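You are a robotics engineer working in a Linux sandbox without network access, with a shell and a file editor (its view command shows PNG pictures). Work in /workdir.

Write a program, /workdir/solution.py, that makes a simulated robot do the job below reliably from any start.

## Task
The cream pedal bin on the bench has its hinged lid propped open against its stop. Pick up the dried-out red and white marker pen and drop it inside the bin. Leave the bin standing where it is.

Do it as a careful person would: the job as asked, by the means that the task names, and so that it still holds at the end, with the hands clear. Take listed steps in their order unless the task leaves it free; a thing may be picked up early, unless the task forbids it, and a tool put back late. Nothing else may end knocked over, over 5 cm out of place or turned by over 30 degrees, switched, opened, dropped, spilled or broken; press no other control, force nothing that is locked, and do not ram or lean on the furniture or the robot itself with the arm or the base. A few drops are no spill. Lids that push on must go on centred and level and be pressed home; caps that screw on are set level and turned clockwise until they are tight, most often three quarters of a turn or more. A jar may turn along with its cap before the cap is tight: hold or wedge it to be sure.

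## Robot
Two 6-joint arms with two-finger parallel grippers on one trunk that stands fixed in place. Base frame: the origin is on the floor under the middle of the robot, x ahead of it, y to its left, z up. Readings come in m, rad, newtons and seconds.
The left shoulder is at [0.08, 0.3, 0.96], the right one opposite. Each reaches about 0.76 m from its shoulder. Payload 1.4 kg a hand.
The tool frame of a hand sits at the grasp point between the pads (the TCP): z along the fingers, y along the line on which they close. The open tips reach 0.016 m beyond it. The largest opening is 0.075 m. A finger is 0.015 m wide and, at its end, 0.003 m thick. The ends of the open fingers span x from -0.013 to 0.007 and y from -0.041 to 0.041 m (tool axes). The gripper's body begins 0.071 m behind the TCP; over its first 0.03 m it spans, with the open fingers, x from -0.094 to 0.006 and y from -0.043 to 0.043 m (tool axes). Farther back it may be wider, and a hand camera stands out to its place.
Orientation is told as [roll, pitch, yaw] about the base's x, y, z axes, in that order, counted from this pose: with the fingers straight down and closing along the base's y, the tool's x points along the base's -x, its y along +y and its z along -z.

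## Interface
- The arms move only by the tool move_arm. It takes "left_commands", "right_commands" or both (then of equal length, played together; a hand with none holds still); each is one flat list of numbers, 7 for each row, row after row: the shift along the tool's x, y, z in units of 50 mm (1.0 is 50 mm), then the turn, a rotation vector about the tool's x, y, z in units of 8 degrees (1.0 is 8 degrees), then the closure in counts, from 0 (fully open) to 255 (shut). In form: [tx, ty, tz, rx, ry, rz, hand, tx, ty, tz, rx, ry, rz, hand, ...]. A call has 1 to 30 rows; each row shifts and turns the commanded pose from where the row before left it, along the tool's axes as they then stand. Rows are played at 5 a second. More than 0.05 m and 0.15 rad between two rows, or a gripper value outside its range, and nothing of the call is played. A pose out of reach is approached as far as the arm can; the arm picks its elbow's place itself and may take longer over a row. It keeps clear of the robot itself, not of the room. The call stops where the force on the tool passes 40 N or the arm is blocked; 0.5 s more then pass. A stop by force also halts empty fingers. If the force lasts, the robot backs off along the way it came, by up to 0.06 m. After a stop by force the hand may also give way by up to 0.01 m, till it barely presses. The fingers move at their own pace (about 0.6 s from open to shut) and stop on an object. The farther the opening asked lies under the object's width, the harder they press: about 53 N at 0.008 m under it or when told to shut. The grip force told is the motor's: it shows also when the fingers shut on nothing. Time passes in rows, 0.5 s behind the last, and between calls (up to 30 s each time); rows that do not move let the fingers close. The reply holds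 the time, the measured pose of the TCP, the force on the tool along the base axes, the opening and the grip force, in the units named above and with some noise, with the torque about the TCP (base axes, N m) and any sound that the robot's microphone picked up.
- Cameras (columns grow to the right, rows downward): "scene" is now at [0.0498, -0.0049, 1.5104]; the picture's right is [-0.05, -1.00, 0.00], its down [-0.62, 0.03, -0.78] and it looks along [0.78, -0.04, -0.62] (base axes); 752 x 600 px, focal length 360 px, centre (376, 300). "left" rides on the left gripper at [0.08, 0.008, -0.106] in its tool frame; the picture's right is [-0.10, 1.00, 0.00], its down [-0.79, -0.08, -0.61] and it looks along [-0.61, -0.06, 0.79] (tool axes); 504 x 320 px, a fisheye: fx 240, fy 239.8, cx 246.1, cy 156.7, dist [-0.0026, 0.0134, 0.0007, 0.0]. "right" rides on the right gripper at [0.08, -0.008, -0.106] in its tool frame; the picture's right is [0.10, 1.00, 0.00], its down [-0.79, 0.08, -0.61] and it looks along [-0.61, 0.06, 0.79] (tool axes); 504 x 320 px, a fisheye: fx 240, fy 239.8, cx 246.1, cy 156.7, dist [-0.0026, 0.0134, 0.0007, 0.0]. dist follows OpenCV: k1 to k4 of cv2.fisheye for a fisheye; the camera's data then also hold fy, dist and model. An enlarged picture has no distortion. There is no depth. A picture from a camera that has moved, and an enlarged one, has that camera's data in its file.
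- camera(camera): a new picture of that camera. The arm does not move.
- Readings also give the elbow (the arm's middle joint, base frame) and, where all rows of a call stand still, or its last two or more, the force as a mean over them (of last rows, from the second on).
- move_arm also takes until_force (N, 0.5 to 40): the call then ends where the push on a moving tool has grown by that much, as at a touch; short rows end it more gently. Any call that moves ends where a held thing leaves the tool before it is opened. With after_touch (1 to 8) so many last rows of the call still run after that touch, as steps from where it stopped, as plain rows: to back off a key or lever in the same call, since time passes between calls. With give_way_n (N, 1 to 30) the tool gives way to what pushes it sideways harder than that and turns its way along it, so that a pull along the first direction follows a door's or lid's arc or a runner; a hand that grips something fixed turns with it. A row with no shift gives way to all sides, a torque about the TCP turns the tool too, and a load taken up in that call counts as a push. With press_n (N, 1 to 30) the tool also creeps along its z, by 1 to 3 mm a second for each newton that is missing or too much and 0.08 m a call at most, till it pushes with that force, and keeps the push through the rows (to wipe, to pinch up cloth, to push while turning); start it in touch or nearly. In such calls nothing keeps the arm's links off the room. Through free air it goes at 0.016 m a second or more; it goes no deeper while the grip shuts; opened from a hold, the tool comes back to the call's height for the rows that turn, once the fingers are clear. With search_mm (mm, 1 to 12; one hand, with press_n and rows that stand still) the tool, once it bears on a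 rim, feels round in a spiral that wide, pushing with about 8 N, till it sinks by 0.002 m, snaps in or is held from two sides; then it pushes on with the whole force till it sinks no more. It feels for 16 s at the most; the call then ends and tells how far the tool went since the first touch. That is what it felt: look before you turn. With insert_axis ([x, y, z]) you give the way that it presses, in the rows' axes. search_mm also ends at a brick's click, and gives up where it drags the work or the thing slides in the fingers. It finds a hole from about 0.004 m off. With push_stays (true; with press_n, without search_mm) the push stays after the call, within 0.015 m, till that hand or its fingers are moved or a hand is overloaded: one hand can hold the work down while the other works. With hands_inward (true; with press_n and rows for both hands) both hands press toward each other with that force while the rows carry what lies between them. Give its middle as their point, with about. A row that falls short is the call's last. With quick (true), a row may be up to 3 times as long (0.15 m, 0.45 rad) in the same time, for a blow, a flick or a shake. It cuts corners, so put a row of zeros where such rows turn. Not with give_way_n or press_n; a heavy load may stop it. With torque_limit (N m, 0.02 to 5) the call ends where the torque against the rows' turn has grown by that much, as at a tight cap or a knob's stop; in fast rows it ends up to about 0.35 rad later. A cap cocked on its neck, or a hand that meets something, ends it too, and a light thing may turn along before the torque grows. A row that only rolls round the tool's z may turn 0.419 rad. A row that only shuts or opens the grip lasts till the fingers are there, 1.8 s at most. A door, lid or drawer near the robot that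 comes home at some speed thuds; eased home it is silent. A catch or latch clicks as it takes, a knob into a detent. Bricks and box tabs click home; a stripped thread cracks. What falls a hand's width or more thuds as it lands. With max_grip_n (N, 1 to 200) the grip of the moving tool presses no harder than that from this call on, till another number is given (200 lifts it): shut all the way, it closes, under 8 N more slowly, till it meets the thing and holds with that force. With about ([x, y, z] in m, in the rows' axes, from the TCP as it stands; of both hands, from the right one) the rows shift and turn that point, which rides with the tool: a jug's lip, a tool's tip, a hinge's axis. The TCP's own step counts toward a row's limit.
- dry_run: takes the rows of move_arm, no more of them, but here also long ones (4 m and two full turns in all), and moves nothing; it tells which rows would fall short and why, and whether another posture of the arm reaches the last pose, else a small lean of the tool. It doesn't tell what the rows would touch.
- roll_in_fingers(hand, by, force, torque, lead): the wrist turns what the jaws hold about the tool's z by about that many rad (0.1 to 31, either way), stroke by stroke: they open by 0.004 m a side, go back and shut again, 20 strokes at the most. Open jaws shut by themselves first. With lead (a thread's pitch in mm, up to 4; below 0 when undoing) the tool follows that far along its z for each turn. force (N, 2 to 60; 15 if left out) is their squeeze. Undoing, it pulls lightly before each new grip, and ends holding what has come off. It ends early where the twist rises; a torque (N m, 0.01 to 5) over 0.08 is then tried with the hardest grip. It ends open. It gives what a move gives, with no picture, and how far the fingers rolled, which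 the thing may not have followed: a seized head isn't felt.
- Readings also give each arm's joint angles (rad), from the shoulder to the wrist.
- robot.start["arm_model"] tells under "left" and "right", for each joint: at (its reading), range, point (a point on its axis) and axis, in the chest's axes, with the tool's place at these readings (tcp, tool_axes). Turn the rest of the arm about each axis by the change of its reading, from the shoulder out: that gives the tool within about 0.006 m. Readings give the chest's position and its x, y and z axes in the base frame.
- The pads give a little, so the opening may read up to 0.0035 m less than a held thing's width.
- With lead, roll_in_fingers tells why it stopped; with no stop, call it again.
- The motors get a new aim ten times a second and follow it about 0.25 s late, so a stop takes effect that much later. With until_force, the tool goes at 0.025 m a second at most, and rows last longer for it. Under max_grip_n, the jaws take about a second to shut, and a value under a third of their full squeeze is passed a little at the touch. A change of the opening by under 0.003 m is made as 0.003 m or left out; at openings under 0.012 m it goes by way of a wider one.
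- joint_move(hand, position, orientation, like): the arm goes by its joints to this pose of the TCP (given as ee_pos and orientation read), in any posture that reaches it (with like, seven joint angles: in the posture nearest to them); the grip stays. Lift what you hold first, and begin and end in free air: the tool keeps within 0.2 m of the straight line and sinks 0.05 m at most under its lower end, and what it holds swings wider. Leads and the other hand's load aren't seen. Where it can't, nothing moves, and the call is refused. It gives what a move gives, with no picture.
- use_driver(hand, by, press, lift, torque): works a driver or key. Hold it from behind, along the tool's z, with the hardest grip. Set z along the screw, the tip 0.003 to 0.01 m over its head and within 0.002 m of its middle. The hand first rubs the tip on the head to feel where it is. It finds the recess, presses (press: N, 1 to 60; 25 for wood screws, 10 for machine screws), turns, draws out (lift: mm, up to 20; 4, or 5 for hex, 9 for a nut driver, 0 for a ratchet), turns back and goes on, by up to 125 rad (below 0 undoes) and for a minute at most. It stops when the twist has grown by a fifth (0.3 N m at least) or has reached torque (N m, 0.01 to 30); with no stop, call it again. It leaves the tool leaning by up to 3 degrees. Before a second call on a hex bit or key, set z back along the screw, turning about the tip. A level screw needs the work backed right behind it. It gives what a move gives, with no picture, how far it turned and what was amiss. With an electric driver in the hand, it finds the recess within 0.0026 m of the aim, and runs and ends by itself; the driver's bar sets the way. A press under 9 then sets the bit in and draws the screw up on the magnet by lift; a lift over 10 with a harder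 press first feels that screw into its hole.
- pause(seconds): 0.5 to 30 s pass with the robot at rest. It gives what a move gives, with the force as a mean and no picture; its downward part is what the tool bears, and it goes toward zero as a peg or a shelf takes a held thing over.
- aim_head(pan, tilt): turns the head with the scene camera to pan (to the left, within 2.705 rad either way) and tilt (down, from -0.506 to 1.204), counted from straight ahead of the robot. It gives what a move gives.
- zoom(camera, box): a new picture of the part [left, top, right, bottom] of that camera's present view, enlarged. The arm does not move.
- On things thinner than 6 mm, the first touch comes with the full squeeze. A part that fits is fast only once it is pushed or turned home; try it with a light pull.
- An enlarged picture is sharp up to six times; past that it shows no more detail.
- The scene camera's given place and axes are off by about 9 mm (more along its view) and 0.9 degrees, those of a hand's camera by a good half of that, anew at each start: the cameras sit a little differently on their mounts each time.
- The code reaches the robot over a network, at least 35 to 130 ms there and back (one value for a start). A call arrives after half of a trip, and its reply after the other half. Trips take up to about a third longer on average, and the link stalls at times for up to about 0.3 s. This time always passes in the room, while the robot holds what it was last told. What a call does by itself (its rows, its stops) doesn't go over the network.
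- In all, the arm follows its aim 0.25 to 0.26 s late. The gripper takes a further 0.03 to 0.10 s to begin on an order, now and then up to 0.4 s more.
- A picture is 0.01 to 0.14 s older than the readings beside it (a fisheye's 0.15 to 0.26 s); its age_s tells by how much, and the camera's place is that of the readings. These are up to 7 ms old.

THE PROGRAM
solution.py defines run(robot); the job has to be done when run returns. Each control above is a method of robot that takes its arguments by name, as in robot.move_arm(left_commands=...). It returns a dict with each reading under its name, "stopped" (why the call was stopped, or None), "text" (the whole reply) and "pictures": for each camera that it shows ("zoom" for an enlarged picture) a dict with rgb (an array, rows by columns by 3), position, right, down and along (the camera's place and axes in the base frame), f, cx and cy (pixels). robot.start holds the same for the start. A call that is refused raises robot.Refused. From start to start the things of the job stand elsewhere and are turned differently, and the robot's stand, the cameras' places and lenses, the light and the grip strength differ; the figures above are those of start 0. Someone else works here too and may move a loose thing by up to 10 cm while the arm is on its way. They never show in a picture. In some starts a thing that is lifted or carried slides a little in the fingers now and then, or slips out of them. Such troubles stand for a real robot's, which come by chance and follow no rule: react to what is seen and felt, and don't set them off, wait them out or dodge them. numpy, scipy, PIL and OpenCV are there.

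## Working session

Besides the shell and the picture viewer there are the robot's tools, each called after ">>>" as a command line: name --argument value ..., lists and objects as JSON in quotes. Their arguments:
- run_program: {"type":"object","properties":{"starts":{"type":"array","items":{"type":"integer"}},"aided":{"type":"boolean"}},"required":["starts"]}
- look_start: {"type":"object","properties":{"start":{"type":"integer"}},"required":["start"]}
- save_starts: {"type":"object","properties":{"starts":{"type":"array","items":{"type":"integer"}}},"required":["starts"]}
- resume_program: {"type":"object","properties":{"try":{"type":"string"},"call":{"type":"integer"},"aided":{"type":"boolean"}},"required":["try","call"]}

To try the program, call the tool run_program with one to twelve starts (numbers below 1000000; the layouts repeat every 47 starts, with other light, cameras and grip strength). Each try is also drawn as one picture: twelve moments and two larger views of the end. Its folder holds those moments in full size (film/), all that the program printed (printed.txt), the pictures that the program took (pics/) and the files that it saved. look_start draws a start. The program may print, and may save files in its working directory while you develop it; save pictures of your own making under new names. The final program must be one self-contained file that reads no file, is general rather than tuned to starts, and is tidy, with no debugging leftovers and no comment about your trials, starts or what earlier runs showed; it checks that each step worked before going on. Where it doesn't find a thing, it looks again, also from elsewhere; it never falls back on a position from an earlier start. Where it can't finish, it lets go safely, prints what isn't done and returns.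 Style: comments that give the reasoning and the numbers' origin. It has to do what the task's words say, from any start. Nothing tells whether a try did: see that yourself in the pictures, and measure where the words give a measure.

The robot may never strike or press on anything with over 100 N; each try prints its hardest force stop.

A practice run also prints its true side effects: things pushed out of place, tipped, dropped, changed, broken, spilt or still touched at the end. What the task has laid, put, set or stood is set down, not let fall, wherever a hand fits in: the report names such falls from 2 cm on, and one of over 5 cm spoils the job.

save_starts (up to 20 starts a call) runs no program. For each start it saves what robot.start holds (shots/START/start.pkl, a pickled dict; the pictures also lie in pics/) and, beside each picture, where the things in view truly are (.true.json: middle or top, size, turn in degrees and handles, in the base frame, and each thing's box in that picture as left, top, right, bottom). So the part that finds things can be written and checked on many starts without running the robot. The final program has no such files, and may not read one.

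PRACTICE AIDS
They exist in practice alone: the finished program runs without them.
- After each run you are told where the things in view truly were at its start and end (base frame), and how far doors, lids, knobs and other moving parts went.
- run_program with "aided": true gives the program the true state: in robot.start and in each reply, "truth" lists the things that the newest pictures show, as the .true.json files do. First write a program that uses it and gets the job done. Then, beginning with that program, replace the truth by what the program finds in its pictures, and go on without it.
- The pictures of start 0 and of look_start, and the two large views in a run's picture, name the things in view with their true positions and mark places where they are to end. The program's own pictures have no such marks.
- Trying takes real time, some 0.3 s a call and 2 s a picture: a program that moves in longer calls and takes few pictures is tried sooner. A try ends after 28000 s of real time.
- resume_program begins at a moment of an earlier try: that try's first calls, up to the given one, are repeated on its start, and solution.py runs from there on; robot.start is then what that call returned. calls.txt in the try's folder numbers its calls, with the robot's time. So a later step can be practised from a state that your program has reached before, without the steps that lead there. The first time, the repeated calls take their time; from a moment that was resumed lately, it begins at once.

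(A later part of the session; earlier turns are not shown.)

>>> run_program --starts '[7,31,25,2,3,6,8]' --aided true

```text
start 7: the program ran to its end; ended at 46 s after 26 calls; force stops 0; side effects: none; picture: runs/017_start7/film.png
truly, at the start (base frame, m): marker pen middle [0.462, 0.076, 0.869], turned 7.0 degrees; pedal bin middle [0.521, -0.125, 1.032], turned -90.0 degrees; rubber stamp middle [0.481, 0.295, 0.899], turned -90.0 degrees; pedal middle [0.371, -0.125, 0.899], turned to -0.0 degrees (shut 0.0, open 6.0); cash drawer middle [0.517, 0.12, 0.749], slid to 0.0 (shut 0.0, open 0.27); butter cracker box middle [0.678, 0.357, 0.966], turned 84.0 degrees; chicken cracker box middle [0.674, 0.155, 0.927], turned 95.0 degrees; flap middle [0.674, 0.155, 0.994], turned to -0.0 degrees (shut 0.0, open 170.0); flap middle [0.678, 0.357, 1.072], turned to -0.0 degrees (shut 0.0, open 170.0); graham cracker box middle [0.768, 0.327, 0.955], turned 94.0 degrees; saltine cracker box middle [0.716, 0.509, 0.983], turned -89.0 degrees; flap middle [0.768, 0.327, 1.05], turned to -0.0 degrees (shut 0.0, open 170.0); coin middle [0.67, -0.11, 0.861], turned 60.0 degrees; left bench cupboard door middle [0.399, -0.341, 0.486], turned to 0.0 degrees (shut 0.0, open 108.0); stock card middle [0.725, -0.36, 0.86], turned -93.0 degrees; top bench drawer unit drawer middle [0.608, 0.64, 0.736], slid to 0.0 (shut 0.0, open 0.495)
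truly, at the end (base frame, m): marker pen middle [0.538, -0.16, 0.892], turned -48.0 degrees; pedal bin middle [0.521, -0.125, 1.032], turned -90.0 degrees; pedal middle [0.371, -0.125, 0.899], turned to -0.0 degrees (shut 0.0, open 6.0); rubber stamp middle [0.481, 0.295, 0.899], turned -90.0 degrees; saltine cracker box middle [0.716, 0.509, 0.983], turned -89.0 degrees; left bench cupboard door middle [0.399, -0.341, 0.486], turned to 0.0 degrees (shut 0.0, open 108.0); butter cracker box middle [0.678, 0.357, 0.966], turned 84.0 degrees; top bench drawer unit drawer middle [0.608, 0.64, 0.736], slid to 0.0 (shut 0.0, open 0.495); flap middle [0.678, 0.357, 1.072], turned to -0.0 degrees (shut 0.0, open 170.0); stock card middle [0.725, -0.36, 0.86], turned -93.0 degrees
truly, parts that move: pedal turns from 0 (shut) to 6 (open) degrees: -0 at the start, -0 to -0 on the way, -0 at the end; cash drawer slides from 0 (shut) to 270 (open) mm: 0 at the start, 0 to 0 on the way, 0 at the end; flap turns from 0 (shut) to 170 (open) degrees: -0 at the start, -0 to -0 on the way, -0 at the end; flap turns from 0 (shut) to 170 (open) degrees: -0 at the start, -0 to -0 on the way, -0 at the end; flap turns from 0 (shut) to 170 (open) degrees: -0 at the start, -0 to -0 on the way, -0 at the end; left bench cupboard door turns from 0 (shut) to 108 (open) degrees: 0 at the start, 0 to 0 on the way, 0 at the end; top bench drawer unit drawer slides from 0 (shut) to 495 (open) mm: 0 at the start, 0 to 0 on the way, 0 at the end; flap turns from 0 (shut) to 170 (open) degrees: -0 at the start, -0 to -0 on the way, -0 at the end
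survey [-0.  3.] pen [0.4655 0.081 ] [3. 5.]
grasp left along -0.03 p/l/s [ 0. -9.  0.] gap 0.037 cost 0.7
  bench 0 0.9 pressed [ 2.  1. 11.] F 6.2
  held [-30.  -0.   9.] 180 -> -26.0 w 0.0154 true-read [  9.  -2. -24.]
  rim 17 [-8.  7. 20.]
drop D 0.629 margin 0.066 gap 0.033 above 0.058 roll/pitch [  0. -10.]
  DROP true r,z 0.031 1.263 true-est [ 6. -3. -8.] rest [-1. -0.  3.]
   35.5 ['heard: thud']
The pen is in the bin.

start 31: the program ran to its end; ended at 65 s after 35 calls; force stops 0; side effects: none; picture: runs/017_start31/film.png
truly, at the start (base frame, m): marker pen middle [0.644, 0.1, 0.869], turned 70.0 degrees; pedal bin middle [0.671, -0.175, 1.032], turned -90.0 degrees; pedal middle [0.521, -0.175, 0.899], turned to -0.0 degrees (shut 0.0, open 6.0); rubber stamp middle [0.631, 0.245, 0.899], turned -90.0 degrees; cash drawer middle [0.667, 0.07, 0.749], slid to 0.0 (shut 0.0, open 0.27); left bench cupboard door middle [0.549, -0.391, 0.486], turned to 0.0 degrees (shut 0.0, open 108.0); butter cracker box middle [0.828, 0.307, 0.966], turned 84.0 degrees
truly, at the end (base frame, m): marker pen middle [0.651, -0.16, 0.893], turned -38.0 degrees; pedal bin middle [0.671, -0.175, 1.032], turned -90.0 degrees; pedal middle [0.521, -0.175, 0.899], turned to -0.0 degrees (shut 0.0, open 6.0); left bench cupboard door middle [0.549, -0.391, 0.486], turned to 0.0 degrees (shut 0.0, open 108.0)
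truly, parts that move: pedal turns from 0 (shut) to 6 (open) degrees: -0 at the start, -0 to -0 on the way, -0 at the end; cash drawer slides from 0 (shut) to 270 (open) mm: 0 at the start, 0 to 0 on the way, 0 at the end; left bench cupboard door turns from 0 (shut) to 108 (open) degrees: 0 at the start, 0 to 0 on the way, 0 at the end; flap turns from 0 (shut) to 170 (open) degrees: -0 at the start, -0 to -0 on the way, -0 at the end; flap turns from 0 (shut) to 170 (open) degrees: -0 at the start, -0 to -0 on the way, -0 at the end; flap turns from 0 (shut) to 170 (open) degrees: -0 at the start, -0 to -0 on the way, -0 at the end; flap turns from 0 (shut) to 170 (open) degrees: -0 at the start, -0 to -0 on the way, -0 at the end; void key slides from 0 (shut) to 3 (open) mm: -0 at the start, -0 to -0 on the way, -0 at the end
survey [-2. 14.] pen [0.6436 0.1144] [-0. 14.]
grasp left along -0.03 p/l/s [ 10. -24.   0.] gap 0.046 cost 4.2
  sight 7 None moved [69. 48.]
Starting afresh: the pen is no longer where it was seen.
survey [-2. 14.] pen [0.5775 0.0638] [-1. 13.]
grasp left along -0.03 p/l/s [-20. -12.  10.] gap 0.046 cost 2.0
  bench 0 -0.1 pressed [ 3.  0. 10.] F 0.6
  held [-28.   0.   2.] -160 -> -26.0 w 0.0156 true-read [-10.   3.  10.]
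  rim 24 None
  rim 26 [16. -2. -9.]
drop D 0.789 margin 0.025 gap 0.024 above 0.066 roll/pitch [ 0. 15.]
  DROP true r,z 0.087 1.279 true-est [ 5. -2. -0.] rest [-3. -2.  3.]
   54.5 ['heard: thud']
The pen is in the bin.

start 25: the program ran to its end; ended at 53 s after 31 calls; force stops 0; side effects: none; picture: runs/017_start25/film.png
truly, at the start (base frame, m): marker pen middle [0.591, 0.235, 0.869], turned 117.0 degrees; pedal bin middle [0.64, -0.012, 1.032], turned -89.0 degrees; rubber stamp middle [0.631, 0.345, 0.899], turned -90.0 degrees; pedal middle [0.49, -0.015, 0.899], turned to -0.0 degrees (shut 0.0, open 6.0); cash drawer middle [0.667, 0.17, 0.749], slid to 0.0 (shut 0.0, open 0.27); left bench cupboard door middle [0.549, -0.291, 0.486], turned to 0.0 degrees (shut 0.0, open 108.0); chicken cracker box middle [0.824, 0.205, 0.927], turned 95.0 degrees
truly, at the end (base frame, m): marker pen middle [0.671, -0.035, 0.893], turned 153.0 degrees; pedal bin middle [0.64, -0.012, 1.032], turned -89.0 degrees; pedal middle [0.49, -0.015, 0.899], turned to -0.0 degrees (shut 0.0, open 6.0); rubber stamp middle [0.631, 0.345, 0.899], turned -90.0 degrees; left bench cupboard door middle [0.549, -0.291, 0.486], turned to 0.0 degrees (shut 0.0, open 108.0)
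truly, parts that move: pedal turns from 0 (shut) to 6 (open) degrees: -0 at the start, -0 to -0 on the way, -0 at the end; cash drawer slides from 0 (shut) to 270 (open) mm: 0 at the start, 0 to 0 on the way, 0 at the end; left bench cupboard door turns from 0 (shut) to 108 (open) degrees: 0 at the start, 0 to 0 on the way, 0 at the end; flap turns from 0 (shut) to 170 (open) degrees: -0 at the start, -0 to -0 on the way, -0 at the end; flap turns from 0 (shut) to 170 (open) degrees: -0 at the start, -0 to -0 on the way, -0 at the end; flap turns from 0 (shut) to 170 (open) degrees: -0 at the start, -0 to -0 on the way, -0 at the end; flap turns from 0 (shut) to 170 (open) degrees: -0 at the start, -0 to -0 on the way, -0 at the end; flap turns from 0 (shut) to 170 (open) degrees: -0 at the start, -0 to -0 on the way, -0 at the end
survey [ 4. 13.] pen [0.5961 0.2474] [ 5. 12.]
grasp left along -0.015 p/l/s [ 5. 12.  0.] gap 0.034 cost 1.7
  bench 2 -4.4 pressed [ 1. -2. 16.] F 8.3
  held [-15.  -0.  12.] -5 -> -12.0 w 0.0155 true-read [-11.  -2.   9.]
  rim 19 None
  rim 21 None
  rim 23 [ 24.   1. -14.]
drop D 0.673 margin 0.061 gap 0.033 above 0.044 roll/pitch [  0. -10.]
  DROP true r,z 0.034 1.246 true-est [ 6. -5. -9.] rest [-4. -3.  2.]
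   43.2 ['heard: thud']
The pen is in the bin.

start 2: the program ran to its end; ended at 48 s after 28 calls; force stops 0; side effects: none; picture: runs/017_start2/film.png
truly, at the start (base frame, m): marker pen middle [0.54, 0.151, 0.869], turned 100.0 degrees; pedal bin middle [0.621, -0.075, 1.032], turned -90.0 degrees; rubber stamp middle [0.581, 0.345, 0.899], turned -90.0 degrees; pedal middle [0.471, -0.075, 0.899], turned to -0.0 degrees (shut 0.0, open 6.0); cash drawer middle [0.617, 0.17, 0.749], slid to 0.0 (shut 0.0, open 0.27); chicken cracker box middle [0.774, 0.205, 0.927], turned 95.0 degrees; butter cracker box middle [0.778, 0.407, 0.966], turned 84.0 degrees; flap middle [0.774, 0.205, 0.994], turned to -0.0 degrees (shut 0.0, open 170.0); left bench cupboard door middle [0.499, -0.291, 0.486], turned to 0.0 degrees (shut 0.0, open 108.0); stock card middle [0.825, -0.31, 0.86], turned -93.0 degrees; flap middle [0.778, 0.407, 1.072], turned to -0.0 degrees (shut 0.0, open 170.0); bench scale tare button middle [0.764, -0.555, 0.879], slid to -0.0 (shut 0.0, open 0.002)
truly, at the end (base frame, m): marker pen middle [0.662, -0.085, 0.893], turned 155.0 degrees; pedal bin middle [0.621, -0.075, 1.032], turned -90.0 degrees; pedal middle [0.471, -0.075, 0.899], turned to -0.0 degrees (shut 0.0, open 6.0); rubber stamp middle [0.581, 0.345, 0.899], turned -90.0 degrees; left bench cupboard door middle [0.499, -0.291, 0.486], turned to 0.0 degrees (shut 0.0, open 108.0); stock card middle [0.825, -0.31, 0.86], turned -93.0 degrees; bench scale tare button middle [0.764, -0.555, 0.879], slid to -0.0 (shut 0.0, open 0.002)
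truly, parts that move: pedal turns from 0 (shut) to 6 (open) degrees: -0 at the start, -0 to -0 on the way, -0 at the end; cash drawer slides from 0 (shut) to 270 (open) mm: 0 at the start, 0 to 0 on the way, 0 at the end; flap turns from 0 (shut) to 170 (open) degrees: -0 at the start, -0 to -0 on the way, -0 at the end; left bench cupboard door turns from 0 (shut) to 108 (open) degrees: 0 at the start, 0 to 0 on the way, 0 at the end; flap turns from 0 (shut) to 170 (open) degrees: -0 at the start, -0 to -0 on the way, -0 at the end; bench scale tare button slides from 0 (shut) to 2 (open) mm: -0 at the start, -0 to -0 on the way, -0 at the end; flap turns from 0 (shut) to 170 (open) degrees: -0 at the start, -0 to -0 on the way, -0 at the end; pedal bin lid turns from 0 (shut) to 94 (open) degrees: 94 at the start, 94 to 94 on the way, 94 at the end
survey [-5. -2.] pen [0.5417 0.1501] [ 2. -1.]
grasp left along -0.03 p/l/s [5. 6. 0.] gap 0.043 cost 0.4
  bench 1 -0.0 pressed [ 2. -1. 15.] F 7.0
  held [-30.  -0.  12.] -5 -> -32.0 w 0.0191 true-read [0. 2. 5.]
  rim 18 None
  rim 20 [ 15.  -5. -10.]
drop D 0.681 margin 0.066 gap 0.031 above 0.062 roll/pitch [ 0.  -7.5]
  DROP true r,z 0.029 1.267 true-est [ 6.  4. -8.] rest [-1. -0.  3.]
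   39.2 ['heard: thud']
The pen is in the bin.

start 3: the program ran to its end; ended at 46 s after 26 calls; force stops 0; side effects: none; picture: runs/017_start3/film.png
truly, at the start (base frame, m): marker pen middle [0.579, 0.152, 0.869], turned 78.0 degrees; pedal bin middle [0.671, -0.075, 1.032], turned -90.0 degrees; rubber stamp middle [0.631, 0.345, 0.899], turned -90.0 degrees; pedal middle [0.521, -0.075, 0.899], turned to -0.0 degrees (shut 0.0, open 6.0); cash drawer middle [0.667, 0.17, 0.749], slid to 0.0 (shut 0.0, open 0.27); left bench cupboard door middle [0.549, -0.291, 0.486], turned to 0.0 degrees (shut 0.0, open 108.0); chicken cracker box middle [0.824, 0.205, 0.927], turned 95.0 degrees; butter cracker box middle [0.828, 0.407, 0.966], turned 84.0 degrees; flap middle [0.824, 0.205, 0.994], turned to -0.0 degrees (shut 0.0, open 170.0)
truly, at the end (base frame, m): marker pen middle [0.63, -0.052, 0.951], turned -16.0 degrees; pedal bin middle [0.671, -0.075, 1.032], turned -90.0 degrees; pedal middle [0.521, -0.075, 0.899], turned to -0.0 degrees (shut 0.0, open 6.0); rubber stamp middle [0.631, 0.345, 0.899], turned -90.0 degrees; left bench cupboard door middle [0.549, -0.291, 0.486], turned to 0.0 degrees (shut 0.0, open 108.0)
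truly, parts that move: pedal turns from 0 (shut) to 6 (open) degrees: -0 at the start, -0 to -0 on the way, -0 at the end; cash drawer slides from 0 (shut) to 270 (open) mm: 0 at the start, 0 to 0 on the way, 0 at the end; left bench cupboard door turns from 0 (shut) to 108 (open) degrees: 0 at the start, 0 to 0 on the way, 0 at the end; flap turns from 0 (shut) to 170 (open) degrees: -0 at the start, -0 to -0 on the way, -0 at the end; flap turns from 0 (shut) to 170 (open) degrees: -0 at the start, -0 to -0 on the way, -0 at the end; flap turns from 0 (shut) to 170 (open) degrees: -0 at the start, -0 to -0 on the way, -0 at the end; flap turns from 0 (shut) to 170 (open) degrees: -0 at the start, -0 to -0 on the way, -0 at the end; ink pad lid turns from 0 (shut) to 180 (open) degrees: -0 at the start, -0 to -0 on the way, -0 at the end
survey [-7.  3.] pen [0.5756 0.1549] [-3.  3.]
grasp left along -0.03 p/l/s [ 0. 12.  0.] gap 0.041 cost 1.2
  bench 0 6.0 pressed [-1.  1. 16.] F 6.5
  held [-30.   0.   9.] 0 -> -27.0 w 0.0175 true-read [  8.   3. -18.]
  rim 17 [15. -3. 21.]
drop D 0.736 margin 0.044 gap 0.028 above 0.073 roll/pitch [0.  7.5]
  DROP true r,z 0.048 1.286 true-est [25. -2. -2.] rest [-3.  0.  5.]
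   36.5 ['heard: thud']
The pen is in the bin.

start 6: the program ran to its end; ended at 46 s after 26 calls; force stops 0; side effects: none; picture: runs/017_start6/film.png
truly, at the start (base frame, m): marker pen middle [0.598, 0.23, 0.869], turned -143.0 degrees; pedal bin middle [0.621, -0.075, 1.032], turned -90.0 degrees; rubber stamp middle [0.581, 0.345, 0.899], turned -90.0 degrees; pedal middle [0.471, -0.075, 0.899], turned to -0.0 degrees (shut 0.0, open 6.0); cash drawer middle [0.617, 0.17, 0.749], slid to 0.0 (shut 0.0, open 0.27); chicken cracker box middle [0.774, 0.205, 0.927], turned 95.0 degrees; butter cracker box middle [0.778, 0.407, 0.966], turned 84.0 degrees; flap middle [0.774, 0.205, 0.994], turned to -0.0 degrees (shut 0.0, open 170.0); left bench cupboard door middle [0.499, -0.291, 0.486], turned to 0.0 degrees (shut 0.0, open 108.0); stock card middle [0.825, -0.31, 0.86], turned -93.0 degrees; flap middle [0.778, 0.407, 1.072], turned to -0.0 degrees (shut 0.0, open 170.0); bench scale tare button middle [0.764, -0.555, 0.879], slid to -0.0 (shut 0.0, open 0.002)
truly, at the end (base frame, m): marker pen middle [0.659, -0.094, 0.892], turned 148.0 degrees; pedal bin middle [0.621, -0.075, 1.032], turned -90.0 degrees; pedal middle [0.471, -0.075, 0.899], turned to -0.0 degrees (shut 0.0, open 6.0); rubber stamp middle [0.581, 0.345, 0.899], turned -90.0 degrees; left bench cupboard door middle [0.499, -0.291, 0.486], turned to 0.0 degrees (shut 0.0, open 108.0); stock card middle [0.825, -0.31, 0.86], turned -93.0 degrees; bench scale tare button middle [0.764, -0.555, 0.879], slid to -0.0 (shut 0.0, open 0.002)
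truly, parts that move: pedal turns from 0 (shut) to 6 (open) degrees: -0 at the start, -0 to -0 on the way, -0 at the end; cash drawer slides from 0 (shut) to 270 (open) mm: 0 at the start, 0 to 0 on the way, 0 at the end; flap turns from 0 (shut) to 170 (open) degrees: -0 at the start, -0 to -0 on the way, -0 at the end; left bench cupboard door turns from 0 (shut) to 108 (open) degrees: 0 at the start, 0 to 0 on the way, 0 at the end; flap turns from 0 (shut) to 170 (open) degrees: -0 at the start, -0 to -0 on the way, -0 at the end; bench scale tare button slides from 0 (shut) to 2 (open) mm: -0 at the start, -0 to -0 on the way, -0 at the end; flap turns from 0 (shut) to 170 (open) degrees: -0 at the start, -0 to -0 on the way, -0 at the end; clear key slides from 0 (shut) to 3 (open) mm: -0 at the start, -0 to -0 on the way, -0 at the end
survey [-5. -4.] pen [0.6023 0.2263] [ 4. -4.]
grasp left along -0.03 p/l/s [20.  0.  0.] gap 0.042 cost 0.6
  bench 1 0.2 pressed [ 1. -1. 15.] F 6.8
  held [-28.   0.  20.] -20 -> -31.0 w 0.0191 true-read [ 6.  2. -2.]
  rim 18 [20.  8.  0.]
drop D 0.681 margin 0.059 gap 0.029 above 0.064 roll/pitch [ 0. -5.]
  DROP true r,z 0.017 1.272 true-est [11.  1. -5.] rest [-2. -3.  3.]
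   36.8 ['heard: thud']
The pen is in the bin.

start 8: the program ran to its end; ended at 64 s after 36 calls; force stops 0; side effects: none; picture: runs/017_start8/film.png
truly, at the start (base frame, m): marker pen middle [0.593, 0.162, 0.869], turned -74.0 degrees; pedal bin middle [0.62, -0.103, 1.032], turned -80.0 degrees; pedal middle [0.472, -0.13, 0.899], turned to -0.0 degrees (shut 0.0, open 6.0); rubber stamp middle [0.631, 0.345, 0.899], turned -90.0 degrees; cash drawer middle [0.667, 0.17, 0.749], slid to 0.0 (shut 0.0, open 0.27); left bench cupboard door middle [0.549, -0.291, 0.486], turned to 0.0 degrees (shut 0.0, open 108.0); chicken cracker box middle [0.824, 0.205, 0.927], turned 95.0 degrees
truly, at the end (base frame, m): pedal bin middle [0.62, -0.103, 1.032], turned -80.0 degrees; pedal middle [0.472, -0.13, 0.899], turned to -0.0 degrees (shut 0.0, open 6.0); rubber stamp middle [0.631, 0.345, 0.899], turned -90.0 degrees; left bench cupboard door middle [0.549, -0.291, 0.486], turned to 0.0 degrees (shut 0.0, open 108.0)
truly, parts that move: pedal turns from 0 (shut) to 6 (open) degrees: -0 at the start, -0 to -0 on the way, -0 at the end; cash drawer slides from 0 (shut) to 270 (open) mm: 0 at the start, 0 to 0 on the way, 0 at the end; left bench cupboard door turns from 0 (shut) to 108 (open) degrees: 0 at the start, 0 to 0 on the way, 0 at the end; flap turns from 0 (shut) to 170 (open) degrees: -0 at the start, -0 to -0 on the way, -0 at the end; flap turns from 0 (shut) to 170 (open) degrees: -0 at the start, -0 to -0 on the way, -0 at the end; flap turns from 0 (shut) to 170 (open) degrees: -0 at the start, -0 to -0 on the way, -0 at the end; flap turns from 0 (shut) to 170 (open) degrees: -0 at the start, -0 to -0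 on the way, -0 at the end; ink pad lid turns from 0 (shut) to 180 (open) degrees: -0 at the start, -0 to -0 on the way, -0 at the end
survey [-15.   1.] pen [0.5844 0.1633] [-9.  1.]
grasp left along -0.03 p/l/s [15.  6.  0.] gap 0.043 cost 0.8
  sight 7 [0.5742 0.1117] moved [12. 40.]
Starting afresh: the pen is no longer where it was seen.
survey [-15.   1.] pen [0.5533 0.1234] [-9.  1.]
grasp left along -0.03 p/l/s [20.  6.  0.] gap 0.062 cost 0.7
  bench 2 -4.3 pressed [ 1.  1. 16.] F 7.4
  held [-28.  -0.  22.] 160 -> -31.0 w 0.0156 true-read [-8. -2. 14.]
  rim 26 None
  rim 28 [ 24.  -7. -19.]
drop D 0.701 margin 0.056 gap 0.033 above 0.064 roll/pitch [ 0. -5.]
  DROP true r,z 0.026 1.269 true-est [  9. -10. -11.] rest [-3. -1.  6.]
   54.5 ['heard: thud']
The pen is in the bin.
```

```bash
cd /workdir && ls && ls dev && cat dev/build.sh && wc -l dev/*.py && cat dev/core.py | sed -n 1,420p
```

```text
dev
pics
runs
shots
solution.py
start0
build.sh
core.py
dbg.py
exp.py
hands.py
kin.py
lib.py
main.py
o.png
o2.png
sheet.py
sheet0.png
sheet12.png
sheet18.png
sheet24.png
sheet30.png
sheet6.png
t1.py
t2.py
t3.py
t4.py
t5.py
t6.py
t7.py
vis0.py
vis1.py
z1.png
z2.png
z3.png
z4.png
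cd /workdir; cat dev/core.py dev/dbg.py dev/main.py > solution.py
  559 dev/core.py
   40 dev/dbg.py
   19 dev/exp.py
    9 dev/hands.py
   30 dev/kin.py
   34 dev/lib.py
  207 dev/main.py
   16 dev/sheet.py
    8 dev/t1.py
   45 dev/t2.py
   30 dev/t3.py
   10 dev/t4.py
   18 dev/t5.py
   18 dev/t6.py
   24 dev/t7.py
   25 dev/vis0.py
   57 dev/vis1.py
 1149 total
"""Pick up the red and white marker pen and drop it into the open pedal bin."""
import copy
import itertools

import cv2
import numpy as np
from scipy import ndimage
from scipy.optimize import least_squares
from scipy.spatial.transform import Rotation

UP = np.array([0.0, 0.0, 1.0])

BENCH_Z = 0.86
PEN_HALF, PEN_RADIUS = 0.0675, 0.009
RED_LENGTHS = np.array([0.047, 0.009])
PEN_Z = BENCH_Z + PEN_RADIUS
RIM_Z, BIN_RADIUS, MOUTH_RADIUS = BENCH_Z + 0.35, 0.125, 0.114
BAND_RADIUS, RIM_BAND_Z, FOOT_BAND_Z = 0.123, BENCH_Z + 0.343, BENCH_Z + 0.036

MAX_OPENING, TIP = 0.075, 0.016
GRASP_OPENING, RELEASE_OPENING = 0.052, 0.05
HAND_CAMERA = np.array([0.08, 0, -0.106])


class Setback(Exception):
    """A step did not work; the job is taken up again from a fresh look."""


def turn(axes, *angles):
    """Matrices of turns about the named moving axes; the angles may be arrays."""
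    return Rotation.from_euler(axes, np.stack(np.broadcast_arrays(*angles), -1)).as_matrix()


def heading(angle):
    return np.stack([np.cos(angle), np.sin(angle), np.zeros_like(angle)], -1)


def grid(*values):
    return [a.ravel() for a in np.meshgrid(*values, indexing="ij")]


def norm(v):
    return np.linalg.norm(v, axis=-1)


def chain(a, b, radius, count):
    return np.c_[np.linspace(a, b, count), np.full(count, radius)]


# ---------------------------------------------------------------- pictures

class View:
    def __init__(self, picture):
        rgb = picture["rgb"].astype(np.float32) + 1
        grey = rgb.mean(2)
        self.rgb = rgb / np.median(rgb[grey > np.percentile(grey, 55)], axis=0)
        self.grey = self.rgb.mean(2)
        self.origin = np.array(picture["position"], float)
        self.axes = np.column_stack([picture["right"], picture["down"], picture["along"]])
        self.focal = np.array([picture["f"], picture.get("fy", picture["f"])])
        self.centre = np.array([picture["cx"], picture["cy"]])
        self.dist = picture["dist"] if picture.get("model") == "fisheye" else None

    def _stretch(self, angle):
        return 1 + sum(k * angle ** (2 * i + 2) for i, k in enumerate(self.dist))

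    def project(self, points):
        local = (points - self.origin) @ self.axes
        side = np.maximum(norm(local[..., :2]), 1e-9)
        if self.dist is None:
            scale = 1 / np.maximum(local[..., 2], 1e-3)
        else:
            angle = np.arctan2(side, local[..., 2])
            scale = angle * self._stretch(angle) / side
        return local[..., :2] * scale[..., None] * self.focal + self.centre

    def rays(self, pixels):
        xy = (np.asarray(pixels, float) - self.centre) / self.focal
        side = np.maximum(norm(xy), 1e-9)[..., None]
        angle = np.arctan(side)
        if self.dist is not None:
            for _ in range(6):
                angle = side / self._stretch(angle)
        return np.concatenate([xy / side * np.sin(angle), np.cos(angle)], -1) @ self.axes.T

    def on_level(self, pixels, z):
        rays = self.rays(pixels)
        return self.origin + rays * ((z - self.origin[2]) / np.minimum(rays[..., 2:], -1e-3))

    def sample(self, image, points, outside=0.0):
        pixels = self.project(points)
        return ndimage.map_coordinates(image, [pixels[..., 1], pixels[..., 0]], order=1, cval=outside)

    def nudged(self, error, pivot=None):
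        pivot = self.origin if pivot is None else pivot
        tilt = Rotation.from_rotvec([*error[1:], 0]).as_matrix()
        other = copy.copy(self)
        other.origin = pivot + tilt @ (self.origin - pivot) + error[0] * UP
        other.axes = tilt @ self.axes
        return other


def reddish(rgb):
    r, g, b = rgb.transpose(2, 0, 1)
    return np.abs(g - b) < 0.35 * (r - g)


def red_blobs(view):
    r, g, _ = view.rgb.transpose(2, 0, 1)
    red = reddish(view.rgb) & ((r > 1.6 * g) | (r - g > 0.28)) & (r > 0.25)
    _, _, stats, middles = cv2.connectedComponentsWithStats(red.astype(np.uint8))
    return red, [(middles[i], stats[i, cv2.CC_STAT_AREA]) for i in range(1, len(stats))
                 if stats[i, cv2.CC_STAT_AREA] >= 3]


def red_ends(view, ends):
    axis = (ends[0] - ends[1]) / norm(ends[0] - ends[1])
    sights = ends - view.origin
    away = (sights @ axis) / norm(sights) * [1, -1]
    sideways = np.sqrt(1 - away ** 2)
    areas = PEN_RADIUS * (2 * RED_LENGTHS * sideways + np.pi * PEN_RADIUS * np.maximum(-away, 0))
    reaches = PEN_HALF - RED_LENGTHS / 2 + np.pi / 4 * PEN_RADIUS * np.maximum(away, 0) / sideways
    return axis, reaches, areas * (view.focal[0] / norm(sights)) ** 2


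def find_pen(view, slack):
    red, blobs = red_blobs(view)
    red = red.astype(np.float32)
    white = view.rgb.min(2)
    places = [view.on_level(pixel, PEN_Z) for pixel, _ in blobs]
    best, best_cost = None, 1.0
    for i, j in itertools.permutations(range(len(blobs)), 2):
        cap, plug = places[i], places[j]
        if not 0.06 < norm(cap - plug) < 0.18:
            continue
        axis, reaches, areas = red_ends(view, np.array([cap, plug]))
        stretch = abs(norm(cap - plug) / reaches.sum() - 1)
        odd = np.abs(np.log([blobs[i][1], blobs[j][1]] / areas)) / np.log([2.5, 6])
        if stretch > slack or odd.max() > 1:
            continue
        line = np.linspace(plug, cap, 21)
        across = np.cross(UP, axis)
        sides = np.concatenate([line + 0.028 * across, line - 0.028 * across])
        ground = np.percentile(view.sample(white, sides), 60)
        barrel = np.mean(view.sample(white, line[4:13]) > max(0.7 * ground, 0.3))
        cost = stretch + 0.4 * odd.sum() + (1 - barrel) + 3 * np.mean(view.sample(red, sides))
        if barrel > 0.55 and cost < best_cost:
            best, best_cost = np.array([blobs[i][0], blobs[j][0]]), cost
    DBG.cost = best_cost
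    return best


def pen_pose(view, pixels):
    ends = view.on_level(pixels, PEN_Z)
    axis, reaches, _ = red_ends(view, ends)
    return ends.mean(0) - axis * (reaches[0] - reaches[1]) / 2, axis


def pen_from_scene(view):
    pixels = find_pen(view, slack=0.2)
    return None if pixels is None else pen_pose(view, pixels)


def pen_from_hand(view, tcp):
    pixels = find_pen(view, slack=0.35)
    if pixels is None:
        return None

    def misfit(x):
        corrected = view.nudged(x, tcp)
        ends = corrected.on_level(pixels, PEN_Z)
        too_long = norm(ends[0] - ends[1]) - red_ends(corrected, ends)[1].sum()
        return np.r_[too_long / 0.002, x[0] / 0.006, x[1:] / 0.05]

    x = least_squares(misfit, np.zeros(3), x_scale=0.01).x
    return pen_pose(view.nudged(x, tcp), pixels)


def pen_in_fingers(view, tcp, axes, held):
    middle, axis = held
    down = axis * np.sign(axis[0])
    face = np.cross(down, [0, 1, 0])
    red = cv2.morphologyEx(np.uint8(red_blobs(view)[0]), cv2.MORPH_OPEN, np.ones((3, 3)))
    slides = np.arange(-0.03, 0.06, 0.001)
    edge = middle + (PEN_HALF + slides[:, None]) * down + 0.8 * PEN_RADIUS * face
    across = np.outer([-0.004, 0, 0.004], [0, 1, 0])[:, None]
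    covered = view.sample(np.float32(red), tcp + (edge + across) @ axes.T).max(0) > 0.5
    if covered.sum() < 5:
        return None
    return middle + slides[covered].max() * down, axis


def rim_from_hand(view, expected):
    toward = expected - view.origin
    bearings = np.arctan2(toward[1], toward[0]) + np.radians(np.arange(-65, 65, 0.25))
    slopes = np.arange(-0.15, 0.6, 0.005)
    rays = heading(bearings)[:, None] + slopes[:, None] * UP
    grey = view.sample(view.grey, view.origin + rays, outside=np.nan)
    grey[rays @ view.axes[:, 2] < np.cos(np.radians(60)) * norm(rays)] = np.nan
    dark = ndimage.binary_opening(grey < 0.5 * np.nanmedian(grey), np.ones((5, 5)))
    regions, count = ndimage.label(dark)
    if not count:
        return None
    dark = regions == 1 + np.argmax([box[0].stop - box[0].start for box in ndimage.find_objects(regions)])
    columns = np.flatnonzero(dark.any(1))
    if len(columns) < 100 or columns[0] < 8 or columns[-1] >= len(bearings) - 8:
        return None
    ends = []
    for column, outward in ((columns[0], -1), (columns[-1], 1)):
        row = round(np.flatnonzero(dark[column]).mean())
        if np.isnan(grey[column + 6 * outward, max(row - 6, 0):row + 7]).any():
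            return None
        ends.append((bearings[column], slopes[row]))
    (right, slope_right), (left, slope_left) = ends
    half = (left - right) / 2
    middle = view.origin + BIN_RADIUS / np.sin(half) * heading((left + right) / 2)
    middle[2] += BIN_RADIUS / np.tan(half) * (slope_left + slope_right) / 2 - (RIM_BAND_Z + RIM_Z) / 2
    return middle


def find_mouth(view):
    step = 0.005
    xs, ys = np.arange(0.2, 1.1, step), np.arange(-0.8, 0.8, step)
    top = view.sample(view.grey, np.stack(np.broadcast_arrays(xs[:, None], ys, RIM_Z), -1), outside=0.5)
    k = np.arange(-44, 45) * step
    radius = np.hypot(k[:, None], k)
    mouth = radius < 0.108
    wall = (np.hypot(k[:, None] + 0.055, k) < 0.11) & (radius > 0.15)
    score = (cv2.filter2D(np.float32(top < 0.35), -1, mouth / mouth.sum())
             * cv2.filter2D(np.float32(top > 0.65), -1, wall / wall.sum()))
    i, j = np.unravel_index(score.argmax(), score.shape)
    return np.array([xs[i], ys[j], 0]) if score[i, j] > 0.78 else None


def band_edge(view, middle, z, way, span):
    toward = view.origin - middle
    around = np.arctan2(toward[1], toward[0]) + np.radians(np.linspace(-72, 72, 49))
    heights = z + way * np.arange(-span, span, 0.001)
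    points = middle + BAND_RADIUS * heading(around)[:, None] + heights[:, None] * UP
    edge = []
    for levels, pixels in zip(view.sample(view.grey, points), view.project(points)):
        cream = np.median(levels[:8])
        k = np.argmax(levels < 0.62 * cream)
        if k > 0 and cream > 0.5 and levels.min() < 0.5 * cream:
            part = (levels[k - 1] - 0.62 * cream) / (levels[k - 1] - levels[k])
            edge.append(pixels[k - 1] + part * (pixels[k] - pixels[k - 1]))
    return np.reshape(edge, (-1, 2))


def find_bin(view):
    middle = find_mouth(view)
    if middle is None:
        return None
    x = np.r_[middle[:2], np.zeros(3)]

    def misfit(x):
        off = [norm(view.nudged(x[2:]).on_level(edge, z)[:, :2] - x[:2]) - BAND_RADIUS for edge, z in edges]
        return np.r_[np.concatenate(off) / 0.002, x[2] / 0.007, x[3:] / 0.009]

    for span in (0.045, 0.02):
        edges = [(band_edge(view.nudged(x[2:]), np.r_[x[:2], 0], z, way, span), z)
                 for z, way in ((RIM_BAND_Z, 1), (FOOT_BAND_Z, -1))]
        x = least_squares(misfit, x, loss="cauchy", x_scale=0.01).x
    if np.sum(np.abs(misfit(x)[:-3]) < 1) < 45:
        return None
    return np.r_[x[:2], 0], x[2:]


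# ---------------------------------------------------------------- obstacles

class Room:
    CELL = 0.01
    CORNER = np.array([0.2, -0.8, BENCH_Z + 0.005])
    SHAPE = (85, 160, 40)

    def __init__(self, view, bin_middle, pen):
        self.bin = bin_middle
        self.offset = np.zeros(3)
        cells = self.CORNER + self.CELL * np.moveaxis(np.indices(self.SHAPE), 0, -1)
        back = np.arange(0, 0.4, 0.005)
        beside = bin_middle + np.stack(np.broadcast_arrays(-back[:, None], np.arange(0.15, 0.45, 0.01), BENCH_Z), -1)
        strip = np.stack([view.sample(view.rgb[..., c], beside) for c in range(3)], -1)
        bench = np.median(strip[:12], axis=(0, 1))
        self.edge = bin_middle[0] - back[np.argmax(np.median(strip.mean(2), axis=1) < 0.6 * bench.mean())] + 0.025

        colour = cv2.GaussianBlur(view.rgb / np.float32(bench), (0, 0), 1.0)
        high, low = colour.max(2), colour.min(2)
        contrast = cv2.morphologyEx(colour.mean(2), cv2.MORPH_GRADIENT, np.ones((3, 3)))
        thing = np.uint8((low < 0.72 * high) | (high < 0.45) | (contrast > 0.15))
        if pen is not None:
            ends = view.project(pen[0] + np.outer([-PEN_HALF, PEN_HALF], pen[1])).round().astype(int)
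            width = int(0.032 * view.focal[0] / norm(pen[0] - view.origin)) + 4
            own = cv2.line(np.zeros_like(thing), tuple(ends[0]), tuple(ends[1]), 1, width) > 0
            thing[own & (reddish(colour) | (low > 0.72 * high))] = 0
        thing = cv2.morphologyEx(thing, cv2.MORPH_CLOSE, np.ones((7, 7)))
        _, regions, stats, _ = cv2.connectedComponentsWithStats(1 - thing, connectivity=4)
        self.thing = thing = thing | (stats[regions, cv2.CC_STAT_AREA] < (0.15 * view.focal[0]) ** 2)
        solid = np.logical_and.accumulate(view.sample(np.float32(thing), cells) > 0.3, axis=2)
        solid &= (cells[..., 0] > self.edge + 0.015) & (cells[..., 2] < BENCH_Z + 0.24)
        solid &= norm(cells[..., :2] - bin_middle[:2]) > BIN_RADIUS + 0.015
        self.solid = solid
        self.distance = (ndimage.distance_transform_edt(~solid) - 0.5) * self.CELL

    def shifted(self, offset):
        other = copy.copy(self)
        other.offset = offset
        return other

    def clearance(self, balls, hollow=False):
        points, radii = balls[..., :3] - self.offset, balls[..., 3]
        index = np.moveaxis((points - self.CORNER) / self.CELL, -1, 0)
        things = ndimage.map_coordinates(self.distance, index, order=1, mode="nearest")
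        x, y, z = np.moveaxis(points - self.bin, -1, 0)
        out, over = np.hypot(x, y) - BIN_RADIUS, z - RIM_Z
        if hollow:
            out = np.maximum(out, MOUTH_RADIUS - np.hypot(x, y))
        body = np.hypot(np.maximum(out, 0), np.maximum(over, 0)) + np.minimum(np.maximum(out, over), 0)
        lid = norm(np.maximum(np.stack([0.1 - x, np.abs(y) - 0.16, -over], -1), 0))
        return (np.minimum(np.minimum(things, body), lid) - radii).min(-1)


# ---------------------------------------------------------------- the arm

def hand_balls(opening):
    half = opening / 2
    side = np.vstack([
        chain((0.004, half + 0.001, 0.013), (0.002, half + 0.018, -0.062), 0.004, 6),
        chain((-0.010, half + 0.001, 0.013), (-0.082, half + 0.018, -0.062), 0.004, 7),
        chain((-0.002, half + 0.014, -0.066), (-0.08, half + 0.014, -0.066), 0.01, 5),
        chain((-0.003, 0.034, -0.082), (-0.085, 0.034, -0.082), 0.012, 5)])
    return np.vstack([side, side * [1, -1, 1, 1],
                      [[-0.085, 0, -0.09, 0.018]],
                      chain((-0.044, 0, -0.105), (-0.044, 0, -0.18), 0.033, 4),
                      chain((0.0, 0, -0.137), (0.06, 0, -0.124), 0.009, 4),
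                      [[0.089, 0, -0.118, 0.021]]])


class Arm:
    SHOULDER, UPPER, FORE, WRIST = 0.02, 0.264, np.array([-0.06, 0, 0.245]), 0.074
    TO_TCP = np.array([0.044, 0, 0.1663])
    LOW = np.array([-1.6, -0.6, 0.38, -1.48, -1.45, -2.0])
    HIGH = np.array([1.6, 2.0, 2.9, 1.48, 1.45, 2.0])

    def __init__(self, robot, side):
        self.robot, self.side = robot, side
        self.outward = 1 if side == "left" else -1
        self.base = np.array([0.06, 0.3 * self.outward, 0.96])
        self.opening = MAX_OPENING
        self.reply = robot.start
        self.aim = self.pose()
        self.adrift = False

    def forward(self, q):
        azimuth, shoulder, elbow, pitch, yaw, roll = np.moveaxis(q, -1, 0)
        at_elbow = self.base + self.SHOULDER * heading(azimuth) + self.UPPER * turn("ZY", azimuth, shoulder)[..., 2]
        at_wrist = at_elbow + turn("ZY", azimuth, shoulder + elbow) @ self.FORE
        link = turn("ZY", azimuth, shoulder + elbow + pitch)
        at_hand = at_wrist + self.WRIST * link[..., 2]
        axes = link @ turn("XZ", yaw, roll)
        links = [(at_wrist + (at_elbow - at_wrist) * part, 0.045) for part in (0, 0.25, 0.5, 0.75)]
        links += [(at_hand - out * link[..., 0], 0.04) for out in (0.04, 0.07)]
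        links += [(at_wrist - 0.05 * link[..., 0], 0.04)]
        balls = np.stack([np.concatenate([p, np.full_like(p[..., :1], r)], -1) for p, r in links], -2)
        return at_hand + axes @ self.TO_TCP, axes, balls

    def inverse(self, tcp, axes):
        hand = tcp - axes @ self.TO_TCP - self.base
        azimuth = np.arctan2(hand[..., 1], hand[..., 0])
        lean, yaw, roll = Rotation.from_matrix(turn("ZY", -azimuth, 0) @ axes).as_euler("YXZ").T
        lean = (lean + np.pi / 2) % (2 * np.pi) - np.pi / 2
        out = norm(hand[..., :2]) - self.SHOULDER - self.WRIST * np.sin(lean)
        up = hand[..., 2] - self.WRIST * np.cos(lean)
        fore = norm(self.FORE)
        cosine = (out ** 2 + up ** 2 - self.UPPER ** 2 - fore ** 2) / (2 * self.UPPER * fore)
        bend = np.arccos(np.clip(cosine, -1, 1))
        shoulder = np.arctan2(out, up) - np.arctan2(fore * np.sin(bend), self.UPPER + fore * np.cos(bend))
        elbow = bend - np.arctan2(self.FORE[0], self.FORE[2])
        return np.stack([azimuth, shoulder, elbow, lean - shoulder - elbow, yaw, roll], -1)

    def allows(self, q, margin=0.0):
        return np.all((q > self.LOW + margin) & (q < self.HIGH - margin), -1)

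    def balls(self, q, in_tool):
        tcp, axes, links = self.forward(q)
        points = tcp[..., None, :] + in_tool[:, :3] @ np.swapaxes(axes, -1, -2)
        radii = np.broadcast_to(in_tool[:, 3:], points.shape[:-1] + (1,))
        return np.concatenate([np.concatenate([points, radii], -1), links], -2)

    def read(self, name):
        return np.array(self.reply[f"{self.side}_{name}"])

    def pose(self):
        return self.read("ee_pos"), Rotation.from_euler("xyz", self.read("orientation")).as_matrix() * [-1, 1, -1]

    def look(self):
        return View(self.robot.camera(camera=self.side)["pictures"][self.side])

    def play(self, poses, openings=None):
        rows = []
        for k, (tcp, axes) in enumerate(poses):
            if openings is not None:
                self.opening = openings[k]
            before, frame = self.aim
            rows.append([*(frame.T @ (tcp - before) / 0.05),
                         *Rotation.from_matrix(frame.T @ axes).as_rotvec(degrees=True) / 8,
                         round(255 * (1 - self.opening / MAX_OPENING))])
            self.aim = tcp, axes
        for first in range(0, len(rows), 30):
            commands = [float(value) for row in rows[first:first + 30] for value in row]
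            self.reply = self.robot.move_arm(**{f"{self.side}_commands": commands})
            DBG.move(self)
            if self.reply["stopped"]:
                self.aim, self.adrift = self.pose(), True
                raise Setback(f"the arm was stopped ({self.reply['stopped']})")

    def follow(self, waypoints, step=0.03):
        poses, here = [], self.inverse(*self.aim)
        for there in waypoints:
            tcp, axes, _ = self.forward(np.linspace(here, there, 21))
            turns = Rotation.from_matrix(np.swapaxes(axes[:-1], 1, 2) @ axes[1:]).magnitude()
```

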